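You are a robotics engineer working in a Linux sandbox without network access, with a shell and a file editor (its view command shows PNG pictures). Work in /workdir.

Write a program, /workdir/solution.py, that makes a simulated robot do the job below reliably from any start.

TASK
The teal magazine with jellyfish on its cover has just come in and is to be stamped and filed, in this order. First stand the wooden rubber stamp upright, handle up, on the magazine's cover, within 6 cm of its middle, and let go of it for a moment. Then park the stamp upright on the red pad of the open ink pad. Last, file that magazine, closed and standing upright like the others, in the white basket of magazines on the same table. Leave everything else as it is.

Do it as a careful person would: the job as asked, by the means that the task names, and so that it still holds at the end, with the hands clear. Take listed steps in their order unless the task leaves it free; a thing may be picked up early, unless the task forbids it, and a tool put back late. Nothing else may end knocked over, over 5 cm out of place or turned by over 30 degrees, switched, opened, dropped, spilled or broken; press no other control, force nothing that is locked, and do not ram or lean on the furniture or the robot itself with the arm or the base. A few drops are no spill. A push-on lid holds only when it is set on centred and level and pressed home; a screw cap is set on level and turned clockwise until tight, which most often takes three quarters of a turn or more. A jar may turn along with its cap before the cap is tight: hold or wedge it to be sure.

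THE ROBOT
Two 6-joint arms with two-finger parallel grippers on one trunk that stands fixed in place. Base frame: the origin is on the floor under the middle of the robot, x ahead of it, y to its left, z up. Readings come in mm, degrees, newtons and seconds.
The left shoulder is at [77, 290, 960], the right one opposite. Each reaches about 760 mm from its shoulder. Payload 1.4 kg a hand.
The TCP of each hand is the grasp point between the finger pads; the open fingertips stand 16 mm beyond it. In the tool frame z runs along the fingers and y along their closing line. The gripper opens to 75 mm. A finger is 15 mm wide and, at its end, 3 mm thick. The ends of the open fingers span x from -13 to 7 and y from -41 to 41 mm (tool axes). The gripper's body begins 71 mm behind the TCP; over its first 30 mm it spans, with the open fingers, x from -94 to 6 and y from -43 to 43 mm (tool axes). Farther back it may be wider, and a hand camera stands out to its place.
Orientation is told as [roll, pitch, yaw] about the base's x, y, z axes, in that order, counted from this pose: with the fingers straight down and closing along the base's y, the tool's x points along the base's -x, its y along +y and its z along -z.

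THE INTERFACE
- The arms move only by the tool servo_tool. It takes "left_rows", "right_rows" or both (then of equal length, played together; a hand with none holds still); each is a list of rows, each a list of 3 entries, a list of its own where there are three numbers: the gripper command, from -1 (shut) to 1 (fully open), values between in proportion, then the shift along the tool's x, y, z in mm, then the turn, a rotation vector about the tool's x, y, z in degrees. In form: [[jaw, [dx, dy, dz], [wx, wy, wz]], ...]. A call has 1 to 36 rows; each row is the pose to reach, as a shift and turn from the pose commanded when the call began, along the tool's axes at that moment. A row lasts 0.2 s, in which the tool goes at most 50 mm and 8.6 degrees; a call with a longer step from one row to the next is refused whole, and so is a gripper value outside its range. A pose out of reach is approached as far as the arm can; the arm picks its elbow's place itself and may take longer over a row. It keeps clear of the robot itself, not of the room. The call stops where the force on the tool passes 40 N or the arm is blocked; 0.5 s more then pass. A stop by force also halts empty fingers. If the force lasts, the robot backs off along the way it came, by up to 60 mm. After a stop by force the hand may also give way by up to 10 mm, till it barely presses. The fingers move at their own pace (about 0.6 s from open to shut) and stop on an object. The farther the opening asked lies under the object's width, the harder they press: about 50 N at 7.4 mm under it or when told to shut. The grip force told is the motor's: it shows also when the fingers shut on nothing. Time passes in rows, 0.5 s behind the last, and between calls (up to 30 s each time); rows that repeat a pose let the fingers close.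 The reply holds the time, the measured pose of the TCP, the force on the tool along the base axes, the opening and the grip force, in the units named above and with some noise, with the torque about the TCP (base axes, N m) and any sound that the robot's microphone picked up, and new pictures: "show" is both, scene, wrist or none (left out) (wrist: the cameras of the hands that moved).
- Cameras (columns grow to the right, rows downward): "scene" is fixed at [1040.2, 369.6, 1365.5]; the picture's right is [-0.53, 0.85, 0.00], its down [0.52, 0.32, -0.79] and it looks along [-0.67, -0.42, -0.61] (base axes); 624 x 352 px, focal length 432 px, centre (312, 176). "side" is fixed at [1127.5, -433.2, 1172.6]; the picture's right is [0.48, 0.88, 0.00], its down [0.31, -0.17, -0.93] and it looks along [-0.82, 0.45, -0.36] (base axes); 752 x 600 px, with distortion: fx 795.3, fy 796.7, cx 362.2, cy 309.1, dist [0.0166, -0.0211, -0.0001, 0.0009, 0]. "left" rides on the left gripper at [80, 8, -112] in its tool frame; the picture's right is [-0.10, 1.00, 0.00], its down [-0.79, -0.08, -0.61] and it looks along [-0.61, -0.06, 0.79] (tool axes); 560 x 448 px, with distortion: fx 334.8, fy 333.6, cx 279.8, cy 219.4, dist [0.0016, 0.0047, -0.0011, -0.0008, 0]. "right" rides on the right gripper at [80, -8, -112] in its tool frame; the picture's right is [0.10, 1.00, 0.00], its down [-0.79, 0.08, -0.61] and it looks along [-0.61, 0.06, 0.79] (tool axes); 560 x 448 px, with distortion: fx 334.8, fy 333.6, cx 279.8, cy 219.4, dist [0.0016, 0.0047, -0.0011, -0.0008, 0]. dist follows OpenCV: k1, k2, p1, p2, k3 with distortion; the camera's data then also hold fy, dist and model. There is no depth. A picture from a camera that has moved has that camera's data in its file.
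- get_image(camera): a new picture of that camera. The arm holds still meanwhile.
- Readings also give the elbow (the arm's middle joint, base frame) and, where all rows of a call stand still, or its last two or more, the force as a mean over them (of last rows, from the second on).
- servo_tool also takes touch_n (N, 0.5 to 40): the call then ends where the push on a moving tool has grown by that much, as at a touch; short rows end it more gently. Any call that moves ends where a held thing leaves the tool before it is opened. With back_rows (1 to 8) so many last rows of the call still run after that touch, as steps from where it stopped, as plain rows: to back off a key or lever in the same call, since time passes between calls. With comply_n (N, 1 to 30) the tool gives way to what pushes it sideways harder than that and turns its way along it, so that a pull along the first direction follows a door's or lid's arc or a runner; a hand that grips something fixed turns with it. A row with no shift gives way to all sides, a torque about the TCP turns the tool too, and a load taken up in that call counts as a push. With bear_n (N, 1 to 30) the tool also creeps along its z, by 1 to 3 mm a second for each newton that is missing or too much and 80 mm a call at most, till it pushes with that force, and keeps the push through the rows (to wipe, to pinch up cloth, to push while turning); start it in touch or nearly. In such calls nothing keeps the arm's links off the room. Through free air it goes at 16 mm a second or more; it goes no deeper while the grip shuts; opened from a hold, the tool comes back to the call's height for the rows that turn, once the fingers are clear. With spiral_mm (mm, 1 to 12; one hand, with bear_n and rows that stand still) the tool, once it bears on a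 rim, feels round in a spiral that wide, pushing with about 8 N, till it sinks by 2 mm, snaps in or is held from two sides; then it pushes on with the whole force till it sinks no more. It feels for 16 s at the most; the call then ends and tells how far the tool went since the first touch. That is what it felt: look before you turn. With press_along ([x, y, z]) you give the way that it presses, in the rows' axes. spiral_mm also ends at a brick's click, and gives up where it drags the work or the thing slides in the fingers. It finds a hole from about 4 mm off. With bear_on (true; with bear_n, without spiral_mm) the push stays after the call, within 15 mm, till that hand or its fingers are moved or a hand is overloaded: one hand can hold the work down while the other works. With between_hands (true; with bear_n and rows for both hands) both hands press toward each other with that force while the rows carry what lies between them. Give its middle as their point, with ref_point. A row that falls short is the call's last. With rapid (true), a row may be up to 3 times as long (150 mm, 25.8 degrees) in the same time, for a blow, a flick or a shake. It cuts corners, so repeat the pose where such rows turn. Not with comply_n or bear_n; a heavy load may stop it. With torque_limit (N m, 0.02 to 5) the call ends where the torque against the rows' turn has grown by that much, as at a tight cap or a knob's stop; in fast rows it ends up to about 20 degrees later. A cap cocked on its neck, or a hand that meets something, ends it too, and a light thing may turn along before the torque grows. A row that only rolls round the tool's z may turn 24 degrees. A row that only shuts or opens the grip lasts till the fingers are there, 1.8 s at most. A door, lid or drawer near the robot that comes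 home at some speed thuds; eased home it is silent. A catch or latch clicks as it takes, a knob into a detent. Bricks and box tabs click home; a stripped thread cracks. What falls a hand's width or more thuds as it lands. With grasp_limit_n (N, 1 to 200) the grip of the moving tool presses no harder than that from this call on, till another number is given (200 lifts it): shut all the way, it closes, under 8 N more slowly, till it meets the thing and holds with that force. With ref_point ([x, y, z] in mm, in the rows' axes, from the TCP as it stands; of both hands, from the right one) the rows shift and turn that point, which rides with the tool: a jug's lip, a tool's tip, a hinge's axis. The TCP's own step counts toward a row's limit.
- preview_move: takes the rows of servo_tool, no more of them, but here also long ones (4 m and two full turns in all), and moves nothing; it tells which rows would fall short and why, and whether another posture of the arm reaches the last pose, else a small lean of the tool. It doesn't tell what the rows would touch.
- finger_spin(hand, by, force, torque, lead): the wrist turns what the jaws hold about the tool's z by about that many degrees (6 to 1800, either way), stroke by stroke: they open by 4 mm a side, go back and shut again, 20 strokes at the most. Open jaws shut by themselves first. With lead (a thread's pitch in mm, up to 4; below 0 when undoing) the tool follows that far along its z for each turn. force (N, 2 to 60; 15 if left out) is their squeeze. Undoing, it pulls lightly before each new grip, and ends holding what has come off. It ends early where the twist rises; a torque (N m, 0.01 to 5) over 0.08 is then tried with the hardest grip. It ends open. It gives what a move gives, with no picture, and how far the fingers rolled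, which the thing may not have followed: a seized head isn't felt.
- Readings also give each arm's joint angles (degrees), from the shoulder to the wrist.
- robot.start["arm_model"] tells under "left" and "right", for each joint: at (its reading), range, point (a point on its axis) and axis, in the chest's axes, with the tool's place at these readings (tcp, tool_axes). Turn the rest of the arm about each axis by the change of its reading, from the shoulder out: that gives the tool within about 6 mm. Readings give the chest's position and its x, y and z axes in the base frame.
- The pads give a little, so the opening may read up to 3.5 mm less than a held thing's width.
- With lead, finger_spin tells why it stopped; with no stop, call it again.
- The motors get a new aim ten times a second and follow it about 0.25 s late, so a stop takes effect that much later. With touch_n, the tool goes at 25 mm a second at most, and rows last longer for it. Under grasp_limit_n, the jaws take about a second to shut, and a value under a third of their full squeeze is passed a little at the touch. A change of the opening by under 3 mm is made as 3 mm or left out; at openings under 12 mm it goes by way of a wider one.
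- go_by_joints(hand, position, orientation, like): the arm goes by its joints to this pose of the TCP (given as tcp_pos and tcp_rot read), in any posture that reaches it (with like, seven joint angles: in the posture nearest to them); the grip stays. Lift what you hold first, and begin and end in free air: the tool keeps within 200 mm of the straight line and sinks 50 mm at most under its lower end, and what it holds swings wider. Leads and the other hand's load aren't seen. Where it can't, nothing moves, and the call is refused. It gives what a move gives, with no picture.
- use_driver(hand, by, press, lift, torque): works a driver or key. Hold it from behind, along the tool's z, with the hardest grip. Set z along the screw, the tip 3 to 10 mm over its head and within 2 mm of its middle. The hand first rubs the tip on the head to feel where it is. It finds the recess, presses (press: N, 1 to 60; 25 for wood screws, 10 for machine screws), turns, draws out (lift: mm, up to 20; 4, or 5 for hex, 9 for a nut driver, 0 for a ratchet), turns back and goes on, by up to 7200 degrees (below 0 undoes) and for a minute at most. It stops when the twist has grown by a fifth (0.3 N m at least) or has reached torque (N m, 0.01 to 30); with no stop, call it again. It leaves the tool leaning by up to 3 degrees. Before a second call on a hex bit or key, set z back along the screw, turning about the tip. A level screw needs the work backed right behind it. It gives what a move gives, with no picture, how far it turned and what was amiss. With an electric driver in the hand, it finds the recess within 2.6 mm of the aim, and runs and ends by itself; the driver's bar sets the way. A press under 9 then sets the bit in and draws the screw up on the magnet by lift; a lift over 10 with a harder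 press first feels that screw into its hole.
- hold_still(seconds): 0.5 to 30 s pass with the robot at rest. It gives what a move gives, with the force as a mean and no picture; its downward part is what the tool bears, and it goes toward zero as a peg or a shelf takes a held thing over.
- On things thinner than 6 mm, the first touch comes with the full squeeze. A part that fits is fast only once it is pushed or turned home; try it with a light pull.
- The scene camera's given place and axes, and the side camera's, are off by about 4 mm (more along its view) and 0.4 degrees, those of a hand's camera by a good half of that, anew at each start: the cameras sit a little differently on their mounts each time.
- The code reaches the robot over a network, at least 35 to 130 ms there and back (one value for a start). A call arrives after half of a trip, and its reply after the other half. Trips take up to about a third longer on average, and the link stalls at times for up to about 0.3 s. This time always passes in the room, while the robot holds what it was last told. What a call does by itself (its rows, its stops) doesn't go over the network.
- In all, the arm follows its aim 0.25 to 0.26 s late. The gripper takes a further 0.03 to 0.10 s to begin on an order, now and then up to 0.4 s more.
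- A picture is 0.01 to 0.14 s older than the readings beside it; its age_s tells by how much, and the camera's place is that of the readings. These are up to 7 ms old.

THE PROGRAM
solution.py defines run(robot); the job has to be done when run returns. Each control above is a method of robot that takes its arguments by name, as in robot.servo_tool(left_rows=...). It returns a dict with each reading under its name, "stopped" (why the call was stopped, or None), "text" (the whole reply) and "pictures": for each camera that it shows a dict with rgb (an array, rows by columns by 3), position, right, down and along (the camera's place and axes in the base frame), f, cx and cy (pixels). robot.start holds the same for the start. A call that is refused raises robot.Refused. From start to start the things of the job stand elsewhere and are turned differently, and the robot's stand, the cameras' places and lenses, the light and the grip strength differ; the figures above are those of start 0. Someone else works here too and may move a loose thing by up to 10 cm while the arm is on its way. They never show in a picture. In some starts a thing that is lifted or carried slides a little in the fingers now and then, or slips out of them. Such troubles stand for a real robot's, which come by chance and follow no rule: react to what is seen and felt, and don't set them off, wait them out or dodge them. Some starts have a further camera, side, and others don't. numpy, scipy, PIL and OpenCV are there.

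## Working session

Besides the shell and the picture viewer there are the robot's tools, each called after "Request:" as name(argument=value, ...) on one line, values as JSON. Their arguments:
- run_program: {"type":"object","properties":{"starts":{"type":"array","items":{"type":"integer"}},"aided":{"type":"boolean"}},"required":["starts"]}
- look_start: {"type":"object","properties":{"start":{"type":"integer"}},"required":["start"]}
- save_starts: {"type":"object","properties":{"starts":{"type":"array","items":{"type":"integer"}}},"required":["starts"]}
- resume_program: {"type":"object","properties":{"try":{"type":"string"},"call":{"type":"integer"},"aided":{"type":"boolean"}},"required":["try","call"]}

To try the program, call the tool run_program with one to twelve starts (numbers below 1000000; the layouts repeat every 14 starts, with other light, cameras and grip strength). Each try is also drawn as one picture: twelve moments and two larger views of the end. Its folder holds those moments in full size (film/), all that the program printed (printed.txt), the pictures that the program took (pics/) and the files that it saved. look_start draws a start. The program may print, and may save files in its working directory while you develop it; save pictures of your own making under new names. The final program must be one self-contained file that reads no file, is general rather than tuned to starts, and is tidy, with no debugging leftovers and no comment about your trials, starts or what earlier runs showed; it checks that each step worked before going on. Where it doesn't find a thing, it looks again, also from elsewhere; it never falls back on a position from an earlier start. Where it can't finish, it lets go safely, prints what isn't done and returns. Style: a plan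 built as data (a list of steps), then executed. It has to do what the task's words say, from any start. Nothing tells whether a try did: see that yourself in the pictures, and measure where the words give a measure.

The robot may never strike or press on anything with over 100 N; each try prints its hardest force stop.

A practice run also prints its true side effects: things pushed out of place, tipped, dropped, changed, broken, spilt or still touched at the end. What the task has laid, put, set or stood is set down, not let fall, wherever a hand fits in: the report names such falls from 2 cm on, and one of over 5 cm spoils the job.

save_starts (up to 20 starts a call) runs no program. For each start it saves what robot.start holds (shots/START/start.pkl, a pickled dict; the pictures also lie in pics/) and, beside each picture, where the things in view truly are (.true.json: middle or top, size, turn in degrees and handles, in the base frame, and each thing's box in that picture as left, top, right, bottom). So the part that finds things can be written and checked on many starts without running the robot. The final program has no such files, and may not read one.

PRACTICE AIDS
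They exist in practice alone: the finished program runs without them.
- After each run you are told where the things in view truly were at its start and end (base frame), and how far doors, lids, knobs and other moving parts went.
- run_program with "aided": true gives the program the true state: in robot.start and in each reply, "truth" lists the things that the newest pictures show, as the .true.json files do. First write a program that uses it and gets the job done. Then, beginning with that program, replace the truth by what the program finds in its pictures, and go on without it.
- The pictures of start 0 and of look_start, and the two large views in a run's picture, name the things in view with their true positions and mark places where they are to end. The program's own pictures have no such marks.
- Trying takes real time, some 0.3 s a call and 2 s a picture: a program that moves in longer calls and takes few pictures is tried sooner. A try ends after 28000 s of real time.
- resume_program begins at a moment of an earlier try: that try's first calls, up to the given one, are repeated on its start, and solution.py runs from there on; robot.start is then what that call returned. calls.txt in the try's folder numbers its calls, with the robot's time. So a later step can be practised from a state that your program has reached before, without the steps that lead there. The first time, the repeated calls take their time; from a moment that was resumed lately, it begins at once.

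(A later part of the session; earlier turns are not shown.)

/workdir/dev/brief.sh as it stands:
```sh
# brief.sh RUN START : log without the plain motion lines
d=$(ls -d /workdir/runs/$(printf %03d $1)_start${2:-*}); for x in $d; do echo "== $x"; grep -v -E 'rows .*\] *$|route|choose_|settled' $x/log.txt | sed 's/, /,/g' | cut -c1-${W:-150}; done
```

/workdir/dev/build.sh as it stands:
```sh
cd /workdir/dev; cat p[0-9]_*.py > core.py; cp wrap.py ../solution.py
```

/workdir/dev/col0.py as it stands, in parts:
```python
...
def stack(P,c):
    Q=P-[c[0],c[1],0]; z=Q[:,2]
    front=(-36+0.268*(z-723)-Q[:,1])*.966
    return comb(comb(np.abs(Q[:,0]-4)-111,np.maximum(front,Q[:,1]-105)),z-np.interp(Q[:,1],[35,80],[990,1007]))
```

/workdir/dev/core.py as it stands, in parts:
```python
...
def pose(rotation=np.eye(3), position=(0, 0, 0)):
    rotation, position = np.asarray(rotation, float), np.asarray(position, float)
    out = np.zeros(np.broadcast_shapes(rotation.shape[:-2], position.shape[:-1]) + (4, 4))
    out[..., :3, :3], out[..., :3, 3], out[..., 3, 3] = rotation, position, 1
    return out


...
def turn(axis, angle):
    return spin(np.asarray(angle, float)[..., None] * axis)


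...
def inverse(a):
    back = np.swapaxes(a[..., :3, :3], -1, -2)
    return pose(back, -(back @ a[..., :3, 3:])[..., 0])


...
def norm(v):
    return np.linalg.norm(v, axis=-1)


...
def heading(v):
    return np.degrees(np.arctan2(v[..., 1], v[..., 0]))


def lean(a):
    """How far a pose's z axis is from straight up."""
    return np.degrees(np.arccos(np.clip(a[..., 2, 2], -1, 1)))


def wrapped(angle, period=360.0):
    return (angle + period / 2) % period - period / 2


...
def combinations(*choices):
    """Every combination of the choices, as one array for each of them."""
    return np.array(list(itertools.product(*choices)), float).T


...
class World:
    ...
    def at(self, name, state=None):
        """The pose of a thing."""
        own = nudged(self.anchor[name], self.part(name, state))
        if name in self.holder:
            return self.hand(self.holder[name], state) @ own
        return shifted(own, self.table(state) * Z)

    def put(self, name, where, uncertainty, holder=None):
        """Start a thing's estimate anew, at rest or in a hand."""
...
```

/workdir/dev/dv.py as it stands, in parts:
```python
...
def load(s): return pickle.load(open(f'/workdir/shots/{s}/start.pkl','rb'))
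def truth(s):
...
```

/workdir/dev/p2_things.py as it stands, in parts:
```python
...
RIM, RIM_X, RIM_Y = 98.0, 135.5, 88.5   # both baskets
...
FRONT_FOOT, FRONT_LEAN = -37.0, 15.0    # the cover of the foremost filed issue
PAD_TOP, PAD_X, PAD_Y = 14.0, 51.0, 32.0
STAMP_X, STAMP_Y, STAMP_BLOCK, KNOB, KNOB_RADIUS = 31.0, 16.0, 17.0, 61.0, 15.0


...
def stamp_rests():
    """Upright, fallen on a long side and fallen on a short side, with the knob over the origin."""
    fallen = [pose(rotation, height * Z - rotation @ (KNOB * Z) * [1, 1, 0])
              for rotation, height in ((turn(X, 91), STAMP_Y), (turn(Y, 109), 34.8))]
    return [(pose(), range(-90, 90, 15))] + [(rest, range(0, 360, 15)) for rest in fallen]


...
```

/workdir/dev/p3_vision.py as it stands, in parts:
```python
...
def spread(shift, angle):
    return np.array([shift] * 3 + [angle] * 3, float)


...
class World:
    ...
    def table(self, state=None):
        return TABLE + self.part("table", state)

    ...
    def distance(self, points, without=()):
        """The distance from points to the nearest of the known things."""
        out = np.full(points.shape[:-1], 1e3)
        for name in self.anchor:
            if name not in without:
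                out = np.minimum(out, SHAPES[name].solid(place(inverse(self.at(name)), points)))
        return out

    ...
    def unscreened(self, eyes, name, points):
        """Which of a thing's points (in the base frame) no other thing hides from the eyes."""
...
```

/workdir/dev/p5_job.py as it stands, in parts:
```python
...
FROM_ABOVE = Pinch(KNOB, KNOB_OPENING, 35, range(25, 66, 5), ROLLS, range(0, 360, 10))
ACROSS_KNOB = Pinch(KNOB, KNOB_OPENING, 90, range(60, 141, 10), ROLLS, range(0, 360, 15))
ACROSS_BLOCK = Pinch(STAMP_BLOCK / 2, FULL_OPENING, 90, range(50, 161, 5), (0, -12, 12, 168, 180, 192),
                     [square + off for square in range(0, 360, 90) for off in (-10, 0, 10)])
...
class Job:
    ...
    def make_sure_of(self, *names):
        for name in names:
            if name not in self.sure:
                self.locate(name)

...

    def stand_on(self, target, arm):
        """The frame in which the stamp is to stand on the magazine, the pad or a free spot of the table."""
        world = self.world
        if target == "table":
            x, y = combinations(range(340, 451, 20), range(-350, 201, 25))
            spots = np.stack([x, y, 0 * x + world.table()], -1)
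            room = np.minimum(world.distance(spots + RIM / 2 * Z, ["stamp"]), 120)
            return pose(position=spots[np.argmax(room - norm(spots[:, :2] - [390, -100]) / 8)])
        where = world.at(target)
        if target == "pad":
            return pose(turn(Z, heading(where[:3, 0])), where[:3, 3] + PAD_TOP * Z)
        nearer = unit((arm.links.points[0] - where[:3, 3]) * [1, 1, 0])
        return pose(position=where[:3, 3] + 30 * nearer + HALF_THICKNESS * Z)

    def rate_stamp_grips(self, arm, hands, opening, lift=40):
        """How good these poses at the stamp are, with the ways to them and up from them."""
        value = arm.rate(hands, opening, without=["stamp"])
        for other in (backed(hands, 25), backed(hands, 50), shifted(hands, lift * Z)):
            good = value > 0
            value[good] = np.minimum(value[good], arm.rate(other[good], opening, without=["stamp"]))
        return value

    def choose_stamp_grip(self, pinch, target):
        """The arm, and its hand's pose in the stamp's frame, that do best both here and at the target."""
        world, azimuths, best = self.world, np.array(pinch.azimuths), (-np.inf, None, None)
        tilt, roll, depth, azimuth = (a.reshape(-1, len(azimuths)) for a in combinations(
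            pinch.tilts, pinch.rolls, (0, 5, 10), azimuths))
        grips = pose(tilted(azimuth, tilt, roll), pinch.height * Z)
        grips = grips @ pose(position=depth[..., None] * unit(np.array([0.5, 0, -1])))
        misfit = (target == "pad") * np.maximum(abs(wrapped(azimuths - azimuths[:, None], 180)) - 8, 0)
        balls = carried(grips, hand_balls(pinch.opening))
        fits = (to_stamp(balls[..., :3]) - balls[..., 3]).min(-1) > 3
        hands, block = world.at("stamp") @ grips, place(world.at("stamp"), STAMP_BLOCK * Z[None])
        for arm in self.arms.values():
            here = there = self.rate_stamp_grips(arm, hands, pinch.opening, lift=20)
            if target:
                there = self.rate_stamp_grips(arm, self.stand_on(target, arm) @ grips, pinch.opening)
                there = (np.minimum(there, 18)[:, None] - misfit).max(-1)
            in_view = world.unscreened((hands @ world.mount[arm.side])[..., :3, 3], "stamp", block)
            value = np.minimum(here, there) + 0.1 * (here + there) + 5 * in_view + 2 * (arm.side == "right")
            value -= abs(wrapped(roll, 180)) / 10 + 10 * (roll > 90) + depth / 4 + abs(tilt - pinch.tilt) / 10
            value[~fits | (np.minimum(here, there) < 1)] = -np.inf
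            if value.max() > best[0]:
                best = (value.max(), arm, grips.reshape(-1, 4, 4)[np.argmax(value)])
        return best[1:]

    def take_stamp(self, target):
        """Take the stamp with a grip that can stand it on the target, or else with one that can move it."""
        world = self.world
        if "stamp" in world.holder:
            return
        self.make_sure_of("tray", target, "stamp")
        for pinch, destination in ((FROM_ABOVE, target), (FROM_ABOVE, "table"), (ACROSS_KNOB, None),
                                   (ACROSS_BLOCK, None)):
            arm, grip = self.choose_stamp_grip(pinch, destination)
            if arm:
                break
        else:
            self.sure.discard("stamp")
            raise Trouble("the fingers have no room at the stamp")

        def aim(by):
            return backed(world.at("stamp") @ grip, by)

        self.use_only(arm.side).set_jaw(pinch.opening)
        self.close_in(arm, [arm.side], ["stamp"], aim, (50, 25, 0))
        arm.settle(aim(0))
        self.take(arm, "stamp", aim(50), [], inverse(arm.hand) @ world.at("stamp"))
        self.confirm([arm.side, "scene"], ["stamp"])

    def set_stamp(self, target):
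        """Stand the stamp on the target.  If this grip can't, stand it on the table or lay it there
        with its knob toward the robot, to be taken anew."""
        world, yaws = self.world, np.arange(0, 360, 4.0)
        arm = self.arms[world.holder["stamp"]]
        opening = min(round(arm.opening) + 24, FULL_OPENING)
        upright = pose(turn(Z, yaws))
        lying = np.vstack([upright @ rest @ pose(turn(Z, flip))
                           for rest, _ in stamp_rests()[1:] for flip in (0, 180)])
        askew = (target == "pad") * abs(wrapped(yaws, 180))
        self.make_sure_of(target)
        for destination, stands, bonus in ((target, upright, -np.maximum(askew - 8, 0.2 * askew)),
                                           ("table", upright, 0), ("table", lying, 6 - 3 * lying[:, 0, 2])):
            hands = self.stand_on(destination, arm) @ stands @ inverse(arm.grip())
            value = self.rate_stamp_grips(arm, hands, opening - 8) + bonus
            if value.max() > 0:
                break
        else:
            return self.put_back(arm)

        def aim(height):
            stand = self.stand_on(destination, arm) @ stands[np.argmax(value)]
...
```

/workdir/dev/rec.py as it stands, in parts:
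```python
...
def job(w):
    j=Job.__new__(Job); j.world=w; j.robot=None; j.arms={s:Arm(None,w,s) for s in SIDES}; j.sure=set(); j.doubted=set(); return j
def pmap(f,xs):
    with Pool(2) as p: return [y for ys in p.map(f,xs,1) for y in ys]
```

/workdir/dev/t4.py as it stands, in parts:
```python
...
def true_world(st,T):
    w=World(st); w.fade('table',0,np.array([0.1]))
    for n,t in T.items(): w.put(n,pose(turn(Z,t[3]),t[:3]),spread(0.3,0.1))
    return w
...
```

```bash
cd /workdir/dev && cat p3_vision.py
```

```text
# ---------------------------------------------------------------- pictures

class View:
    """A picture with its camera's data, and for each thing a map of how much a pixel looks like it."""

    def __init__(self, camera, picture, casts):
        self.camera = camera
        axes = np.transpose([picture["right"], picture["down"], picture["along"]])
        self.told = pose(spin(turn_of(axes)), picture["position"])
        self.focal = np.array([picture["f"], picture.get("fy", picture["f"])])
        self.centre = np.array([picture["cx"], picture["cy"]])
        self.lens = picture.get("dist", np.zeros(5))
        self.size = np.array(picture["rgb"].shape[1::-1])
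        logs = np.log(cv2.GaussianBlur(picture["rgb"].astype(np.float32), (0, 0), 0.7) + 10)
        cast = casts.setdefault(camera, np.median((logs - logs[..., 1:2]).reshape(-1, 3), 0))
        r, g, b = np.moveaxis(logs - cast, -1, 0)
        teal = np.clip(np.minimum(g - r, b - r) / 0.25, 0, 1)
        white = np.clip(2 - np.hypot(b - r - 0.03, g - r + 0.02) / 0.08, 0, 1)
        red = np.clip((r - g - 0.8 * abs(g - b) - 0.1) / 0.55, 0, 1)
        wood = np.clip(np.minimum(r - g - 0.04, g - b) / 0.22, 0, 1)
        self.colours = {"magazine": teal, "basket": np.ones_like(g), "tray": teal, "pad": red, "stamp": wood}
        self.maps = {
            "magazine": [1.6 * np.clip(b - r, 0, 0.7), -0.7 * g, 0.35 * g],
            "basket": [1.5 * b + 2 * np.clip(b + r - 2 * g, -0.1, 0.06), white],
            "tray": [np.clip(g - r, 0, 0.18) * 2 + np.clip(b - r, 0, 0.18) * 2],
            "pad": [red],
            "stamp": [wood],
        }

    def pixels(self, points):
        """Where points in the camera's frame are seen."""
        flat = points[..., :2] / np.maximum(points[..., 2:], 1)
        x, y = np.moveaxis(np.clip(flat, -2, 2), -1, 0)
        k1, k2, p1, p2, k3 = self.lens
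        r2 = np.minimum(x * x + y * y, 2)
        radial = 1 + r2 * (k1 + r2 * (k2 + r2 * k3))
        bent = np.stack([2 * p1 * x * y + p2 * (r2 + 2 * x * x),
                         2 * p2 * x * y + p1 * (r2 + 2 * y * y)], -1)
        return (flat * radial[..., None] + bent) * self.focal + self.centre

    def holds(self, pixels, border=3):
        return np.all((pixels > border) & (pixels < self.size - 1 - border), -1)


def sample(image, pixels):
    """An image's values at pixels given as an array of any shape."""
    flat = pixels.reshape(-1, 2).astype(np.float32)
    rows = np.pad(flat, ((0, 1024 - len(flat) % 1024), (0, 0))).reshape(-1, 1024, 2)
    values = cv2.remap(image, rows, None, cv2.INTER_LINEAR, borderMode=cv2.BORDER_REPLICATE)
    return values.ravel()[:len(flat)].reshape(pixels.shape[:-1])


def contrast(maps, pixels, reach, is_tube):
    """How much the best of the maps falls outward across an outline.  For a tube: how much
    the first map falls to both sides, where the second tells that the colour is right."""
    if not is_tube:
        return np.max([sample(image, pixels - reach) - sample(image, pixels + reach) for image in maps], 0)
    inner, middle, outer = (sample(maps[0], pixels + k * reach) for k in (-1, 0, 1))
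    return (middle - (inner + outer) / 2 - 0.45 * abs(inner - outer)) * sample(maps[1], pixels)


def outline(shape, view, seen_from):
    """Points along a shape's silhouette, in its own frame, and their outward normals in the picture."""
    hulls, points, normals = [], [], []
    for part in shape.parts:
        ahead = place(seen_from, part)
        eye = inverse(seen_from)[:3, 3]
        axis = unit(part.mean(0) - eye)
        across = unit(np.cross(axis, [0.36, 0.48, 0.8]))
        rays = (part - eye) / np.maximum((part - eye) @ axis, 1)[:, None]
        flat = rays @ np.transpose([across, np.cross(axis, across)])
        corners = part[cv2.convexHull(flat.astype(np.float32), returnPoints=False)[:, 0]]
        corners = np.vstack([corners, corners[:1]])
        along = np.r_[0, np.cumsum(norm(np.diff(corners, axis=0)))]
        marks = np.arange(shape.spacing / 2, along[-1], shape.spacing)
        here, onward = (np.transpose([np.interp(at, along, c) for c in corners.T])
                        for at in (marks, marks + 0.5))
        pixels = view.pixels(place(seen_from, here))
        normal = unit((view.pixels(place(seen_from, onward)) - pixels) @ [[0, -1], [1, 0]])
        inward = view.pixels(place(seen_from, here + 0.01 * (part.mean(0) - here))) - pixels
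        hulls.append(cv2.convexHull(view.pixels(ahead).astype(np.float32)))
        points.append(here)
        normals.append(normal * -np.sign(np.sum(normal * inward, -1, keepdims=True)))
    for i, here in enumerate(points):
        pixels = view.pixels(place(seen_from, here))
        free = [all(cv2.pointPolygonTest(hull, tuple(pixel), True) < 0
                    for hull in hulls[:i] + hulls[i + 1:]) for pixel in pixels]
        points[i], normals[i] = here[free], normals[i][free]
    return np.vstack(points), np.vstack(normals)


# ---------------------------------------------------------------- the estimate

def spread(shift, angle):
    return np.array([shift] * 3 + [angle] * 3, float)


def level_spread(shift, angle):
    """The uncertainty of a thing that lies flat on its support."""
    return np.array([shift, shift, 0.4, 0.1, 0.1, angle])


Marks = namedtuple("Marks", "name points normals scale")     # scale: pixels per mm


class World:
    """A Kalman filter over the things' poses and the errors of cameras and joints.

    Each block of its state is a small correction: to a thing's anchor (a pose over the
    table, or in the hand that holds it), to a camera's place, to an arm's joint readings,
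    and ("play") to a hand's pose in its present posture.
    """

    PLAY = spread(2.5, 0.35)

    def __init__(self, start):
        self.links = {side: Linkage(start, side) for side in SIDES}
        priors = {"table": np.array([3.0]), "scene": spread(5, 0.4)}
        priors.update({name: np.zeros(6) for name in SHAPES})
        for side in SIDES:
            priors.update({side + " mount": spread(2.5, 0.3), side + " joints": spread(3, 3),
                           side + " play": self.PLAY})
        ends = np.cumsum([len(prior) for prior in priors.values()])
        self.block = {key: slice(end - len(priors[key]), end) for key, end in zip(priors, ends)}
        self.state = np.zeros(ends[-1])
        self.cov = np.diag(np.concatenate(list(priors.values())) ** 2)
        self.anchor, self.holder, self.casts = {}, {}, {}
        self.q, self.told, self.opening = {}, {}, {}
        self.random = np.random.default_rng(0)
        self.take_readings(start)
        self.mount = {side: inverse(self.told[side]) @ self.view(side, start).told for side in SIDES}
        for side in SIDES:
            self.expect_small_shifts(side)

    # -- the robot

    def take_readings(self, reply):
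        for side in SIDES:
            if side + "_tcp_pos" not in reply:
                continue
            turned = Rotation.from_euler("xyz", reply[side + "_tcp_rot"], degrees=True).as_matrix()
            told = pose(turned @ DOWN, reply[side + "_tcp_pos"])
            if side in self.told:
                moved = norm(between(self.told[side], told) * [1, 1, 1, 4, 4, 4])
                self.fade(side + " play", np.exp(-moved / 200), self.PLAY)
            self.told[side], self.opening[side] = told, reply[side + "_width"]
            self.q[side] = np.array(reply[side + "_joint angles"])[self.links[side].used]

    def expect_small_shifts(self, side):
        """The joints' errors turn the hand by degrees but shift it by millimetres only."""
        rates = self.rates(lambda state: self.hand(side, state)[..., :3, 3])
        gain = self.cov @ rates.T @ np.linalg.inv(rates @ self.cov @ rates.T + 10 ** 2 * np.eye(3))
        self.cov = self.cov - gain @ rates @ self.cov

    def part(self, key, state=None):
        return (self.state if state is None else state)[..., self.block[key]]

    def hand(self, side, state=None):
        """The true pose of a hand."""
        links, q = self.links[side], self.q[side]
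        error = links.forward(q + self.part(side + " joints", state)) @ inverse(links.forward(q))
        return nudged(error @ self.told[side], self.part(side + " play", state))

    def arm_balls(self, side):
        joints = self.q[side] + self.part(side + " joints")
        return np.vstack([carried(self.hand(side), hand_balls(self.opening[side])),
                          self.links[side].balls(joints)])

    def view(self, camera, reply):
        return View(camera, reply["pictures"][camera], self.casts)

    def eye(self, view, state=None):
        """The true pose of a picture's camera."""
        side = view.camera
        if side not in SIDES:
            return nudged(view.told, self.part(side, state))
        return self.hand(side, state) @ nudged(self.mount[side], self.part(side + " mount", state))

    # -- the things

    def table(self, state=None):
        return TABLE + self.part("table", state)

    def at(self, name, state=None):
        """The pose of a thing."""
        own = nudged(self.anchor[name], self.part(name, state))
        if name in self.holder:
            return self.hand(self.holder[name], state) @ own
        return shifted(own, self.table(state) * Z)

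    def put(self, name, where, uncertainty, holder=None):
        """Start a thing's estimate anew, at rest or in a hand."""
        self.holder.pop(name, None)
        if holder:
            self.holder[name] = holder
        self.anchor[name] = (inverse(self.hand(holder)) @ where if holder
                             else shifted(where, -self.table() * Z))
        self.fade(name, 0, uncertainty)

    def fade(self, key, kept, uncertainty):
        """Keep only a share of what is known about a block; the rest is uncertain again."""
        block = self.block[key]
        self.state[block] *= kept
        self.cov[block] *= kept
        self.cov[:, block] *= kept
        self.loosen(key, np.sqrt(1 - kept ** 2) * uncertainty)

    def loosen(self, key, uncertainty):
        self.cov[self.block[key], self.block[key]] += np.diag(uncertainty ** 2)

    def allow_slip(self, name, times=1):
        """A held thing may have slid, and turned about the TCP."""
        own = nudged(self.anchor[name], self.part(name))
        twists = np.eye(6)
        twists[3:, :3] = np.radians(np.cross(np.eye(3), own[:3, 3]))
        twists *= times * HOLDS[name].slip[:, None]
        self.cov[self.block[name], self.block[name]] += twists.T @ twists

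    def support(self, points):
        """The height of the surface that a small thing would stand on at these points."""
        height = np.zeros(points.shape[:-1]) + self.table()
        for name, half_x, half_y, top in SURFACES:
            if name in self.anchor and name not in self.holder and lean(self.at(name)) < 10:
                inside = to_rectangle(place(inverse(self.at(name)), points), half_x, half_y) < 0
                height = np.where(inside, self.at(name)[2, 3] + top, height)
        return height

    def distance(self, points, without=()):
        """The distance from points to the nearest of the known things."""
        out = np.full(points.shape[:-1], 1e3)
        for name in self.anchor:
            if name not in without:
                out = np.minimum(out, SHAPES[name].solid(place(inverse(self.at(name)), points)))
        return out

    def saved(self):
        return self.state.copy(), self.cov.copy(), dict(self.anchor), dict(self.holder)

    def restore(self, saved):
        self.state, self.cov, self.anchor, self.holder = (item.copy() for item in saved)

    # -- fitting pictures

    def rates(self, function):
        """The derivative of a function of the state; its last axis runs along the state."""
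        values = function(self.state + np.vstack([np.zeros(len(self.state)), 0.05 * np.eye(len(self.state))]))
        return np.moveaxis(values[1:] - values[0], 0, -1) / 0.05

    def project(self, view, name, points, state=None):
        return view.pixels(place(inverse(self.eye(view, state)) @ self.at(name, state), points))

    def unscreened(self, eyes, name, points):
        """Which of a thing's points (in the base frame) no other thing hides from the eyes."""
        length, ray = norm(points - eyes), unit(points - eyes)
        gone, nearest = np.full(length.shape, 6.0), np.full(length.shape, 1e3)
        for _ in range(30):
            probes = points - ray * gone[..., None]
            room = self.distance(probes, [name])
            if name == "basket":
                room = np.minimum(room, to_issues(place(inverse(self.at(name)), probes)))
            nearest = np.minimum(nearest, room - np.minimum(0.05 * gone, 3))
            gone = np.minimum(gone + np.maximum(room, 3), length)
        return nearest > 0

    def in_sight(self, view, name, points):
        """Which of a thing's points (in the base frame) no arm and no other thing hides."""
        eye = self.eye(view)[:3, 3]
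        balls = np.vstack([self.arm_balls(side) for side in SIDES]) - [*eye, 0]
        balls = balls[norm(balls[:, :3]) > balls[:, 3] + 25]
        along = unit(points - eye) @ balls[:, :3].T
        aside = np.sqrt(np.maximum(norm(balls[:, :3]) ** 2 - along ** 2, 0))
        hidden = (along > 0) & (along < norm(points - eye)[:, None] + 3) & (aside < balls[:, 3] + 3)
        return ~hidden.any(1) & self.unscreened(eye, name, points)

    def marks(self, view, name):
        """The part of a thing's outline that should show in a picture."""
        seen_from = inverse(self.eye(view)) @ self.at(name)
        points, normals = outline(SHAPES[name], view, seen_from)
        ahead = place(seen_from, points)
        keep = (ahead[:, 2] > 40) & view.holds(view.pixels(ahead))
        if name in FLAT:
            keep &= -unit(ahead) @ seen_from[:3, 2] > 0.25
        keep &= self.in_sight(view, name, place(self.at(name), points))
        return Marks(name, points[keep], normals[keep], view.focal[0] / ahead[keep, 2])

    def coarse_score(self, view, marks, pixels, blur):
        """How well each of several placings of an outline meets a blurred picture."""
        tube = SHAPES[marks.name].tube
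        maps = [cv2.GaussianBlur(image, (0, 0), blur) for image in view.maps[marks.name]]
        reach = marks.normals * np.hypot(0.8 * tube * marks.scale, 1.7 * blur)[..., None]
        return np.clip(contrast(maps, pixels, reach, tube), -0.05, 0.2 if tube else 0.5)

    def search(self, view, names):
        """Move the state, within its uncertainty, to where the outlines meet the picture best."""
        marks = [self.marks(view, name) for name in names]
        pixels = [self.project(view, m.name, m.points) for m in marks]
        rates = [self.rates(lambda s, m=m: self.project(view, m.name, m.points, s)) for m in marks]
        values, vectors = np.linalg.eigh(self.cov)
        root = vectors * np.sqrt(np.maximum(values, 0))
        moves = np.vstack(rates).reshape(-1, len(root)) @ root
        if not len(moves):
            return
        _, sizes, ways = np.linalg.svd(moves / np.sqrt(len(moves) / 2), full_matrices=False)
        if sizes[0] < 1.5:
            return
        basis = root @ ways[sizes > 0.7].T
        tries, width = self.random.normal(size=(2500, basis.shape[1])), 1.0
        tries[0] = 0
        for blur in np.geomspace(np.clip(sizes[0] / 4, 1, 5), 1, 5):
            score = -0.15 * np.sum(tries ** 2, 1)
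            for m, where, rate in zip(marks, pixels, rates):
                moved = where + np.moveaxis(rate @ basis @ tries.T, -1, 0)
                score += np.sum(self.coarse_score(view, m, moved, blur) * view.holds(moved), 1)
            best, width = tries[np.argsort(-score)[:25]], width * 0.42
            tries = np.vstack([best, np.repeat(best, 40, 0)
                               + width * self.random.normal(size=(1000, basis.shape[1]))])
        self.state = self.state + basis @ best[0]

    def edges(self, view, marks, span):
        """For each mark, how far outward its edge lies (pixels), and whether there is one."""
        tube = SHAPES[marks.name].tube
        pixels = self.project(view, marks.name, marks.points)
        steps = np.linspace(-1, 1, 25) * (span * np.maximum(1, marks.scale / 1.5))[:, None]
        reach = marks.normals * np.maximum(1.5, (0.8 * tube or 1.0) * marks.scale)[:, None]
        strength = np.mean([contrast(view.maps[marks.name],
                                     (pixels + aside * marks.normals[:, ::-1] * [1, -1])[:, None]
                                     + steps[..., None] * marks.normals[:, None], reach[:, None], tube)
                            for aside in (-1.5, 0, 1.5)], 0)
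        rows, peak = np.arange(len(pixels)), np.argmax(strength, 1)
        inner = np.clip(peak, 1, 23)
        a, b, c = (strength[rows, inner + k] for k in (-1, 0, 1))
        finer = np.clip((a - c) / np.minimum(2 * (a - 2 * b + c), -1e-6), -1, 1)
        offset = steps[rows, inner] + finer * (steps[:, 1] - steps[:, 0])
        return offset, (peak == inner) & (b > (0.07 if tube else 0.15))

    def fit(self, view, names):
        """Update the estimate with a picture.  Gives, for each thing, how many of its marks
        should show and what share of them was met."""
        prior, shares = self.state, {}
        self.search(view, names)
        for span in (6, 5, 4, 3, 3, 3):
            weighted = [np.zeros((0, len(prior) + 1))]
            for name in names:
                marks = self.marks(view, name)
                offset, found = self.edges(view, marks, span)
                noise = np.hypot(0.5, (1.2 if SHAPES[name].tube else 0.5) * marks.scale)
                swell = np.clip(np.median(offset[found]), -1, 1) if found.any() else 0
                miss = (offset - swell) / noise
                shares[name] = (len(found), np.sum(found & (abs(miss) < np.maximum(2.2, 1.7 / noise))) / max(len(found), 1))
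                rates = self.rates(lambda state: self.project(view, name, marks.points, state))
                rates = np.einsum("mi,mik->mk", marks.normals, rates)
                weight = found / (2.5 * noise) / np.hypot(1, miss * 3 / span)
                rows = np.column_stack([rates, offset + rates @ (self.state - prior)]) * weight[:, None]
                # Blur swells or shrinks a whole outline by about a pixel: that tells little.
                common = unit(weight)
                weighted.append(rows - (1 - 1 / np.hypot(1, norm(weight))) * np.outer(common, common @ rows))
            rows, misses = np.hsplit(np.vstack(weighted), [-1])
            cov = np.linalg.solve(np.eye(len(prior)) + self.cov @ rows.T @ rows, self.cov)
            self.state = prior + cov @ rows.T @ misses[:, 0]
        self.cov = (cov + cov.T) / 2
        return shares

    def observe(self, view):
        """Use a picture for the things that are where they were.  Gives the names of those
        that were seen, and of those that should have been but were not."""
        names = [name for name in SHAPES if name in self.anchor]
        before, missing = self.saved(), set()
        while names:
            shares = self.fit(view, names)
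            worst = min(names, key=lambda name: shares[name][1] - ENOUGH[name] if shares[name][0] else 1)
            count, share = shares[worst]
            if not count or share >= ENOUGH[worst]:
                return {name for name in names if shares[name][0] >= FEWEST}, missing
            if count >= FEWEST:
                missing.add(worst)
            names.remove(worst)
            self.restore(before)
        return set(), missing

    def guesses(self, view, name, rest, yaws, near, radius):
        """The likeliest few poses of a thing that rests in one way within a radius of a point."""
        shape, seen_from = SHAPES[name], inverse(self.eye(view))
        step = 7 if shape.radius < 60 else 10
        x, y = combinations(np.arange(280 + shape.radius, 780, step), np.arange(-580, 580, step))
        spots = np.stack([x, y, 0 * x + self.table()], -1)
        spots = spots[norm(spots[:, :2] - near[:2]) < radius]
        if name == "stamp":             # it may be on a thing, or under one that overhangs
            raised = np.column_stack([spots[:, :2], self.support(spots)])
            spots = np.unique(np.vstack([spots, raised]), axis=0)
        middle = place(rest, shape.parts[-1]).mean(0)
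        inside = place(seen_from, spots[:, None] + middle + circle(0.5 * shape.radius, 0))
        pixels = view.pixels(inside)
        shown = view.holds(pixels) & (inside[..., 2] > 60)
        colour = np.sum(sample(view.colours[name], pixels) * shown, 1) / np.maximum(shown.sum(1), 1)
        spots, scored = spots[colour > 0.3], []
        for yaw in yaws if len(spots) else []:
            poses = pose(turn(Z, yaw), spots) @ rest
            points, tangent = self.ring(view, name, poses[np.argmax(colour[colour > 0.3])])
            ahead = place(seen_from @ poses, points)
            pixels = view.pixels(ahead)
            onward = view.pixels(place(seen_from @ poses, points + tangent))
            marks = Marks(name, points, unit((onward - pixels) @ [[0, -1], [1, 0]]),
                          view.focal[0] / np.maximum(ahead[..., 2], 60))
            blur = max(1, 0.3 * step * np.median(marks.scale))
            score = self.coarse_score(view, marks, pixels, blur) * view.holds(pixels)
            if name == "tray" and "magazine" in self.anchor:
                lid = self.project(view, "magazine", rectangle(HALF_WIDTH + 8, HALF_HEIGHT + 8, 0))
                score *= sample(cv2.fillConvexPoly(np.ones(view.size[::-1]), lid.astype(np.int32), 0), pixels)
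            if name == "basket":
                score *= points[:, 1] < 45      # the issues hide the rest of the rim
            score = score.mean(1)
            scored += [(score[i], poses[i]) for i in np.argsort(-score)[:40]]
        out = []
        for _, guess in sorted(scored, key=lambda pair: -pair[0]):
            if len(out) < 7 and all(norm(between(guess, other)) > 20 + 0.4 * shape.radius for other in out):
                out.append(guess)
        return out

    def ring(self, view, name, where):
        """At most 50 points of a thing's outline, each with its direction in the thing's frame."""
        seen_from = inverse(self.eye(view)) @ where
        points, normals = outline(SHAPES[name], view, seen_from)
        pick = np.unique(np.linspace(0, len(points) - 1, 50).astype(int))
        points, normals = points[pick], normals[pick]
        ahead = place(seen_from, points)
        slopes = np.stack([view.pixels(ahead + seen_from[:3, i]) - view.pixels(ahead) for i in range(3)], -1)
        if name not in ("stamp", "tray"):
            slopes[..., 2] = 0
        return points, unit((np.linalg.pinv(slopes) @ (normals @ [[0, 1], [-1, 0]])[..., None])[..., 0])

    def find(self, view, name, near=np.zeros(3), radius=np.inf, strictly=False):
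        """Seek a thing at rest in a picture; True if it was found."""
        before, best, outcome = self.saved(), 0, None
        for rest, yaws in SHAPES[name].rests:
            fallen = lean(rest) > 0
            for guess in self.guesses(view, name, rest, yaws, near, radius):
                self.put(name, guess, spread(8, 10) if fallen else level_spread(10, 8))
                count, share = self.fit(view, [name])[name]
                merit = share - 20 / max(count * SHAPES[name].spacing, 1) - 0.1 * (strictly + fallen)
                if count >= 2 * FEWEST and merit > max(best, ENOUGH[name]):
                    self.loosen(name, level_spread(1.5, 150 / SHAPES[name].radius))
                    best, outcome = merit, self.saved()
                self.restore(before)
            if best > 0.75:
                break
        self.restore(outcome or before)
        return outcome is not None


FLAT = ("magazine", "basket", "pad")    # their outlines tell nothing at a grazing angle
FEWEST = 12                             # marks that must show for a thing to count as in view
ENOUGH = {"magazine": 0.58, "basket": 0.6, "tray": 0.5, "pad": 0.65, "stamp": 0.55}
```

```bash
cd /workdir/dev && mkdir -p v3 && cp p?_*.py v3/ && python3 - <<'EOF'
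import re
s=open('p5_job.py').read()
old=s[s.index('    def stand_on(self, target, arm):'):s.index('        where = world.at(target)\n        if target == "pad":')]
new='''    def free_spots(self):
        """Places on the table at all turns, no nearer to its edge than the basket, and the room about each."""
        world = self.world
        x, y, yaw = combinations(range(25, 106, 40), range(-330, 201, 40), range(0, 360, 12))
        spots = np.stack([x + world.at("basket")[0, 3] - RIM_X, y + world.at("tray")[1, 3], 0 * x], -1)
        room = np.minimum(world.distance(spots + (world.table() + RIM / 2) * Z, ["stamp"]),
                          norm((spots - world.at("pad")[:3, 3])[:, :2]) - PAD_REACH)
        return pose(turn(Z, yaw), spots)[room > 45], np.minimum(room, 100)[room > 45]

    def stand_on(self, target, arm):
        """The frame in which the stamp is to stand on the magazine, the pad or the table."""
        world = self.world
        if target == "table":
            return pose(position=world.table() * Z)
'''
s=s.replace(old,new)
s=s.replace('''        for pinch, destination in ((FROM_ABOVE, target), (FROM_ABOVE, "table"), (ACROSS_KNOB, None),
                                   (ACROSS_BLOCK, None)):''','''        for pinch, destination in ((FROM_ABOVE, target), (FROM_ABOVE, None), (ACROSS_KNOB, None), (ACROSS_BLOCK, None)):''')
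old=s[s.index('        upright = pose(turn(Z, yaws))\n'):s.index('            hands = self.stand_on(destination, arm) @ stands @ inverse(arm.grip())')]
new='''        askew, (spots, room) = (target == "pad") * abs(wrapped(yaws, 180)), self.free_spots()
        lying = np.vstack([spots @ rest @ pose(turn(Z, flip)) for rest, _ in stamp_rests()[1:] for flip in (0, 180)])
        self.make_sure_of(target)
        for destination, stands, bonus in ((target, pose(turn(Z, yaws)), -np.maximum(askew - 8, 0.2 * askew)),
                                           ("table", spots, room / 25 - 2),
                                           ("table", lying, np.tile(room, 4) / 25 + 3 - 3 * lying[:, 0, 2])):
'''
s=s.replace(old,new)
open('p5_job.py','w').write(s)
t=open('p2_things.py').read()
t=t.replace("PAD_TOP, PAD_X, PAD_Y = 14.0, 51.0, 32.0\n","PAD_TOP, PAD_X, PAD_Y = 14.0, 51.0, 32.0\nPAD_REACH = 110.0                       # how far its open lid lies from its middle\n")
open('p2_things.py','w').write(t)
EOF
sh build.sh; cat rec.py; cat t4.py | head -30
cat > t45.py <<'EOF'
# robustness of the chosen grip at the target against a turn in the fingers
from dv import *
import rec,t4
def reach(j,arm,g,target,slip):
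    grip=pose(turn(Y,slip))@inverse(g); yaws=np.arange(0,360,4.)
    askew=(target=='pad')*abs(wrapped(yaws,180))
    hands=j.stand_on(target,arm)@pose(turn(Z,yaws))@inverse(grip)
    return (j.rate_stamp_grips(arm,hands,46.)-np.maximum(askew-8,.2*askew)).max()
def desc(j,target):
    w=j.world; arm,g=j.choose_stamp_grip(FROM_ABOVE,target)
    if not arm: return 'none'
    h=w.at('stamp')@g; v=j.rate_stamp_grips(arm,h[None],46.,20)[0]
    return f"{arm.side[0]} az{heading(h[:3,2]):4.0f} t{180-lean(h):3.0f} b{h[2,1]:4.1f} v{v:3.0f} "+','.join(f'{max(reach(j,arm,g,target,s),-9):.0f}' for s in (-24,-12,0,12,24))
def f(s):
    st=load(s); w=t4.true_world(st,truth(s)); j=rec.job(w)
    a=desc(j,'magazine'); n=len(j.free_spots()[0])//30
    w.put('stamp',j.stand_on('magazine',j.arms['right']),spread(1,1))
    return [f'{s:2d} {n:2d} {a:48s} | '+desc(j,'pad')]
print('\n'.join(rec.pmap(f,list(map(int,sys.argv[1:])))))
EOF
export OPENBLAS_NUM_THREADS=1; time python3 t45.py $(seq 0 13)
```

```text
import pickle,glob,sys
import core
from core import *
from multiprocessing import Pool
np.set_printoptions(precision=2,suppress=True,linewidth=170)
def runs(*nums): return sorted(d for n in nums for d in glob.glob(f'/workdir/runs/{n:03d}_*'))
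def obs(d): return pickle.load(open(d+'/obs.pkl','rb'))
def unpack(o):
    w=pickle.loads(o['world']); p=dict(o['pic']); p['rgb']=cv2.imdecode(p['rgb'],1)
    return w,View(o['camera'],p,w.casts),p['rgb']
def job(w):
    j=Job.__new__(Job); j.world=w; j.robot=None; j.arms={s:Arm(None,w,s) for s in SIDES}; j.sure=set(); j.doubted=set(); return j
def pmap(f,xs):
    with Pool(2) as p: return [y for ys in p.map(f,xs,1) for y in ys]
from dv import *
np.set_printoptions(precision=2,suppress=True,linewidth=190)
out={}
def true_world(st,T):
    w=World(st); w.fade('table',0,np.array([0.1]))
    for n,t in T.items(): w.put(n,pose(turn(Z,t[3]),t[:3]),spread(0.3,0.1))
    return w
if __name__=='__main__':
  for s in list(range(28)):
    st=load(s); T=truth(s); w=true_world(st,T)
    for cam in ('scene','left','right'):
        v=w.view(cam,st)
        if cam=='scene': w.loosen('scene',spread(6,0.2))
        sh=w.fit(v,list(T)); 
        print(s,cam,' '.join(f'{n[:3]} {c}/{x:.2f}' for n,(c,x) in sh.items()),(w.part('scene') if cam=='scene' else between(w.told[cam],w.hand(cam))).round(1)) if s<14 else 0
        rgb=st['pictures'][cam]['rgb']; logs=np.log(cv2.GaussianBlur(rgb.astype(np.float32),(0,0),0.7)+10)-w.casts[cam].astype(np.float32)
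        for n in T:
            m=w.marks(v,n)
            if not len(m.points): continue
            px=w.project(v,n,m.points); d=np.maximum(1.5,(8 if SHAPES[n].tube else 1)*m.scale)[:,None]*m.normals
            out.setdefault((n,cam=='scene'),[]).append(np.stack([np.stack([sample(np.ascontiguousarray(logs[...,c]),px+k*d) for c in range(3)],-1) for k in (-1,0,1)],1))
  pickle.dump(out,open('prof.pkl','wb'))
  for (n,sc),L in sorted(out.items()):
    A=np.vstack(L); r,g,b=np.moveaxis(A,-1,0); print(n,'scene' if sc else 'hand',len(A))
    for nm,F in (('b',b),('b-r',b-r),('r+b-2g',r+b-2*g),('r-g',r-g),('g-b',g-b)):
        P=lambda x:np.percentile(x,[10,50,90])
        if SHAPES[n].tube and nm in('b','b-r','r+b-2g'): print('   ',nm,'centre',P(F[:,1]),'c-in',P(F[:,1]-F[:,0]),'c-out',P(F[:,1]-F[:,2]))
        if not SHAPES[n].tube and nm in (('b','b-r') if n=='magazine' else ('r-g','g-b')): print('   ',nm,'in',P(F[:,0]),'out',P(F[:,2]),'in-out',P(F[:,0]-F[:,2]))
 0  5 r az  68 t 35 b 0.0 v 25 -9,-9,25,25,25          | r az   0 t 35 b 0.0 v 25 25,25,25,25,25
 1 11 r az -21 t 25 b 0.0 v 18 25,25,25,12,-9          | r az   0 t 35 b 0.0 v 25 25,25,25,25,24
 2 11 r az  58 t 35 b 0.0 v 25 -0,25,25,25,25          | r az   0 t 35 b 0.0 v 25 25,25,25,25,25
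 3  5 r az -47 t 30 b 0.0 v 18 -9,1,25,25,25           | r az   0 t 35 b 0.0 v 25 25,25,25,21,18
 4 11 r az -30 t 35 b 0.0 v 22 -9,25,25,25,25          | r az   0 t 35 b 0.0 v 25 25,25,25,25,25
 5  9 r az -12 t 55 b 0.0 v 15 4,25,25,24,4            | r az -10 t 45 b 0.0 v 25 5,13,17,19,17
 6 12 l az -53 t 45 b 0.0 v 18 -9,-9,25,25,19          | r az   0 t 35 b 0.0 v 25 25,25,25,25,25
 7 11 r az -23 t 35 b 0.0 v 17 -9,25,25,25,25          | r az   0 t 35 b 0.0 v 25 25,25,25,24,21
 8  5 r az  72 t 35 b 0.0 v 22 -9,-1,25,25,25          | r az   0 t 35 b 0.0 v 25 25,25,25,25,25
 9  8 r az  27 t 35 b 0.0 v 20 -9,-0,25,25,25          | r az   0 t 35 b 0.0 v 25 25,25,25,24,21
10  6 r az  64 t 30 b-0.3 v 17 25,25,25,25,25          | r az   0 t 35 b 0.0 v 25 25,25,24,21,13
11  5 r az  27 t 40 b 0.0 v 25 -9,-9,25,25,25          | r az  30 t 35 b 0.0 v 24 25,25,25,25,25
12  5 r az  16 t 35 b 0.2 v 17 -9,-9,25,25,25          | r az  30 t 35 b 0.0 v 24 25,25,25,25,25
13 12 r az  24 t 35 b 0.0 v 23 -9,-1,25,25,25          | r az   0 t 35 b 0.0 v 25 25,25,25,25,24
real	1m36.122s
user	3m0.642s
sys	0m2.392s
```

```bash
cd /workdir/dev && python3 - <<'EOF'
s=open('p5_job.py').read()
old=s[s.index('            here = there = self.rate_stamp_grips(arm, hands, pinch.opening, lift=20)'):s.index('            value -= abs(wrapped(roll, 180))')]
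new='''            here = there = turned = self.rate_stamp_grips(arm, hands, pinch.opening, lift=20)
            if target:                  # also with the stamp turned a little in the fingers
                ends = self.stand_on(target, arm) @ grips @ pose(turn(Y, [0, -12, 12]))[:, None, None]
                ends = np.minimum(self.rate_stamp_grips(arm, ends, pinch.opening), 18)
                ends = (ends[..., None, :] - misfit).max(-1)
                there, turned = ends[0], np.maximum(ends.min(0), 0)
            in_view = world.unscreened((hands @ world.mount[arm.side])[..., :3, 3], "stamp", block)
            value = np.minimum(here, there) + here / 10 + turned / 3 + 5 * in_view + 2 * (arm.side == "right")
'''
s=s.replace(old,new)
open('p5_job.py','w').write(s)
EOF
sh build.sh; export OPENBLAS_NUM_THREADS=1; time python3 t45.py $(seq 0 13)
```

```text
 0  5 r az  48 t 45 b 0.0 v 25 -9,25,25,25,13          | r az   0 t 35 b 0.0 v 25 25,25,25,25,25
 1 11 r az -31 t 30 b 0.0 v 17 19,25,25,18,-9          | r az   0 t 35 b 0.0 v 25 25,25,25,25,24
 2 11 r az  58 t 35 b 0.0 v 25 -0,25,25,25,25          | r az   0 t 35 b 0.0 v 25 25,25,25,25,25
 3  5 r az  43 t 35 b-0.2 v 21 23,25,25,25,25          | r az  10 t 35 b 0.0 v 25 25,25,25,25,24
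 4 11 r az -30 t 35 b 0.0 v 22 -9,25,25,25,25          | r az   0 t 35 b 0.0 v 25 25,25,25,25,25
 5  9 r az -12 t 55 b 0.0 v 15 4,25,25,24,4            | r az -10 t 55 b 0.0 v 25 12,17,18,19,-9
 6 12 r az -43 t 30 b 0.0 v 16 -9,25,25,25,25          | r az   0 t 35 b 0.0 v 25 25,25,25,25,25
 7 11 r az -23 t 35 b 0.0 v 17 -9,25,25,25,25          | r az   0 t 35 b 0.0 v 25 25,25,25,24,21
 8  5 r az  62 t 40 b 0.0 v 22 -9,25,25,25,25          | r az   0 t 35 b 0.0 v 25 25,25,25,25,25
 9  8 r az  17 t 35 b-0.2 v 24 -1,20,25,25,25          | r az   0 t 35 b 0.0 v 25 25,25,25,24,21
10  6 r az  64 t 30 b-0.3 v 17 25,25,25,25,25          | r az  70 t 35 b 0.0 v 25 18,19,20,21,22
11  5 r az  37 t 50 b 0.0 v 25 -9,25,25,25,4           | r az  30 t 35 b 0.0 v 24 25,25,25,25,25
12  5 r az  26 t 45 b 0.0 v 14 -9,16,25,25,21          | r az  30 t 35 b 0.0 v 24 25,25,25,25,25
13 12 r az  34 t 40 b 0.0 v 21 -9,25,25,25,25          | r az   0 t 35 b 0.0 v 25 25,25,25,25,24
real	3m18.138s
user	6m7.019s
sys	0m10.877s
```

```bash
cd /workdir/dev && cat t44.py; cat ../runs/017_start131/calls.txt | head -70 | cut -c1-100 | tail -50
```

```text
from rec import *
import time
d=[d for d in runs(17) if d.endswith('125')][0]
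w,v,_=unpack(obs(d)[34]); w.observe(v); w.opening['left']=56.; j=job(w); arm=j.arms['left']
o,s,p=j.choose_edge_grip(arm); M=w.at('magazine')
T=shifted(M@o,-70*(M@s)[:3,2]); g,ok=arm.links.solve(T)
print(arm.joints,g,ok,arm.clearance(np.array([arm.joints,g]),56.),arm.clearance(np.array([arm.joints,g]),56.,others=False))
for k in range(8):
    t=time.time()
    try: P=arm.route(g); print('ok',arm.clearance(P,56.)[::6],round(time.time()-t,1))
    except Trouble: print('fail')
21 59.2 s get_image
22 65.9 s servo_tool
23 70.7 s servo_tool
24 70.7 s get_image
25 71.5 s get_image
26 73.9 s servo_tool
27 79.5 s servo_tool
28 79.6 s get_image
29 80.4 s get_image
30 83.4 s servo_tool
31 83.5 s get_image
32 84.2 s get_image
33 87.0 s servo_tool
34 87.1 s get_image
35 88.3 s get_image
36 90.9 s servo_tool
37 93.2 s servo_tool
38 96.8 s servo_tool
39 98.4 s servo_tool
40 104.3 s servo_tool
41 108.2 s servo_tool
42 108.2 s get_image
43 111.8 s servo_tool
44 111.8 s get_image
45 113.0 s get_image
46 119.0 s servo_tool
47 119.0 s get_image
48 126.7 s servo_tool
49 126.8 s get_image
50 130.9 s servo_tool
51 130.9 s get_image
52 141.3 s servo_tool
53 141.3 s get_image
54 146.7 s servo_tool
55 150.1 s servo_tool
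56 150.1 s get_image
57 156.1 s servo_tool
58 160.1 s servo_tool
59 160.1 s get_image
60 167.6 s servo_tool
61 167.6 s get_image
62 176.8 s servo_tool
63 176.8 s get_image
64 179.6 s get_image
65 183.0 s servo_tool
66 183.1 s get_image
67 188.6 s servo_tool
68 192.9 s servo_tool
69 193.0 s get_image
70 200.0 s servo_tool
```

```bash
cd /workdir/dev && W=130 sh brief.sh 17 131 | head -50
```

```text
== /workdir/runs/017_start131
[  0   0.0] inject []
[  0   0.0] survey
[  0   0.0]   SEEK scene magazine anywhere True [610.2,-3.4,820.5] 0 1s
[  0   0.0]   SEEK scene basket anywhere True [529.2,310.6,719.9] 0 1s
[  0   0.0]   SEEK scene tray anywhere True [564.6,-1.9,719.8] 0 0s
[  0   0.0]   SEEK scene pad anywhere True [539.8,-172.5,719.8] 0 0s
[  0   0.0]   SEEK scene stamp anywhere True [327.9,153.9,719.9] 0 2s
[  0   0.0] OBS0 scene mag+189/0.83 bas+30/0.90 tra+56/0.86 pad+65/1.00 sta+83/0.42
[  0   0.0]   SEEK right stamp  False False False 2s
[  0   0.0] OBS1 right mag+89/0.75 bas+18/1.00 tra+28/0.93 pad+37/1.00 sta!92/0.00
[  0   0.0]   SEEK left stamp  True [487.0,138.6,719.3] 0 1s
[  0   0.0] OBS2 left mag+58/0.72 bas+35/0.94 tra+43/0.72 pad+31/1.00 sta+93/0.80
[  0   0.0] locate pad
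[  3  15.2] OBS3 right mag+58/0.66 tra+16/0.81 pad+65/1.00
[  3  15.2] locate stamp
[  5  20.9]   SEEK right stamp  True [499.6,141.9,719.8] 0 1s
[  5  20.9] OBS4 right mag+107/0.79 bas+22/0.82 tra+36/0.83 pad-1/1.00 sta+87/1.00
[  5  20.9] take_stamp magazine
[  9  40.8] OBS5 left mag+136/0.84 bas+27/0.30 tra+54/0.80 sta+96/0.69
[ 11  43.1] OBS6 left mag-5/0.40 bas+18/0.72 tra+45/0.80 sta+103/0.67
[ 14  47.7] OBS7 left bas+12/0.75 tra+39/0.85 sta+107/0.79
[ 16  50.4] OBS8 left bas-3/0.67 tra+33/0.73 sta+105/0.92
[ 20  58.4] OBS9 left mag-2/1.00 bas+19/0.58 tra+36/0.86 sta+92/0.92
[ 21  58.4] OBS10 scene mag+93/0.88 bas-5/1.00 tra+38/0.63 pad+65/1.00 sta-8/0.00
[ 21  58.4] set_stamp magazine
[ 24  70.7] OBS11 left mag+133/0.91 tra+19/0.32 pad+16/1.00 sta+90/0.78
[ 25  70.7] OBS12 scene mag+95/0.85 bas+14/1.00 tra+37/0.68 pad+65/1.00
[ 25  70.7] PRINT Trouble in trying to stand the stamp on the magazine's cover: the left arm can't reach there.
[ 25  70.7] recover
[ 26  73.9] take_stamp magazine
[ 26  73.9] set_stamp magazine
[ 28  79.5] OBS13 left mag+67/0.84 tra+13/0.69 pad+43/1.00 sta+89/0.76
[ 29  79.5] OBS14 scene mag+93/0.89 bas-5/1.00 tra+32/0.72 pad+65/1.00 sta+47/0.70
[ 31  83.4] OBS15 left mag-10/0.80 tra+18/0.61 pad+65/0.95 sta+88/0.78
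[ 32  83.4] OBS16 scene mag+93/0.89 tra+34/0.79 pad+65/1.00 sta+85/0.95
[ 34  87.0] OBS17 left tra!15/0.53 pad+65/0.88 sta+88/0.83
[ 35  87.0] OBS18 scene mag+93/0.88 tra+32/0.78 pad+65/1.00 sta+84/0.99
[ 37  93.2]   #5 l 8 rows [331.3,-155.0,794.9] w 53.8 g 0.0 F [-3.5,3.1,1.3]  heard: thud,thud
[ 39  98.4] take_stamp magazine
[ 39  98.4] locate stamp
[ 42 108.2]   SEEK right stamp  False False False 0s
[ 42 108.2]   SEEK right stamp  False False False 0s
[ 42 108.2] OBS19 right mag+91/0.63 tra+54/0.80 pad+65/1.00 sta!88/0.00
[ 44 111.8]   SEEK right stamp  False False False 0s
[ 44 111.8]   SEEK right stamp  False False False 0s
[ 44 111.8] OBS20 right mag!36/0.50 tra+17/0.88 pad+65/1.00 sta!79/0.00
[ 45 111.8]   SEEK scene stamp anywhere True [328.2,155.9,719.1] 0 2s
[ 45 111.8] OBS21 scene mag+189/0.86 bas+37/0.92 tra+39/0.90 pad+65/1.00 sta+99/0.41
[ 47 119.0]   SEEK right stamp  False False False 1s
```

```bash
cd /workdir/dev && export OPENBLAS_NUM_THREADS=1; time python3 t44.py
```

```text
[26.5  43.19 41.87 77.75 79.64 28.58] [ 36.82  38.05 152.27 -73.43 123.42 105.75] True [151.59  19.  ] [151.59  19.  ]
fail
ok [150.39 145.08 144.84 152.49 159.46 123.74  94.42  79.5   57.14  51.83  35.06  23.76] 1.4
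ok [147.57 125.57 114.24 108.29  92.62  60.37  41.55  37.85  37.2   37.68  36.27  25.57] 4.3
ok [149.7  135.3  117.14  98.47  78.13  46.66  29.49  42.1   52.22  38.36  28.05  24.25] 1.4
ok [143.92 100.61  65.29  32.84  40.38  51.99  40.45  27.64  27.97  49.27  39.21  23.91] 1.4
ok [151.54 153.35 159.   168.62 169.08 109.64  59.49  29.63  44.48  32.91  24.59  23.33] 1.4
ok [148.97 131.63 113.75  92.34  66.77  51.77  45.85  40.28  47.43  49.24  33.08  23.3 ] 2.8
ok [146.35 114.53  84.53  61.09  49.05  39.3   60.48  50.61  33.26  51.32  37.3   24.46] 2.8
real	0m22.332s
user	0m20.977s
sys	0m1.369s
```

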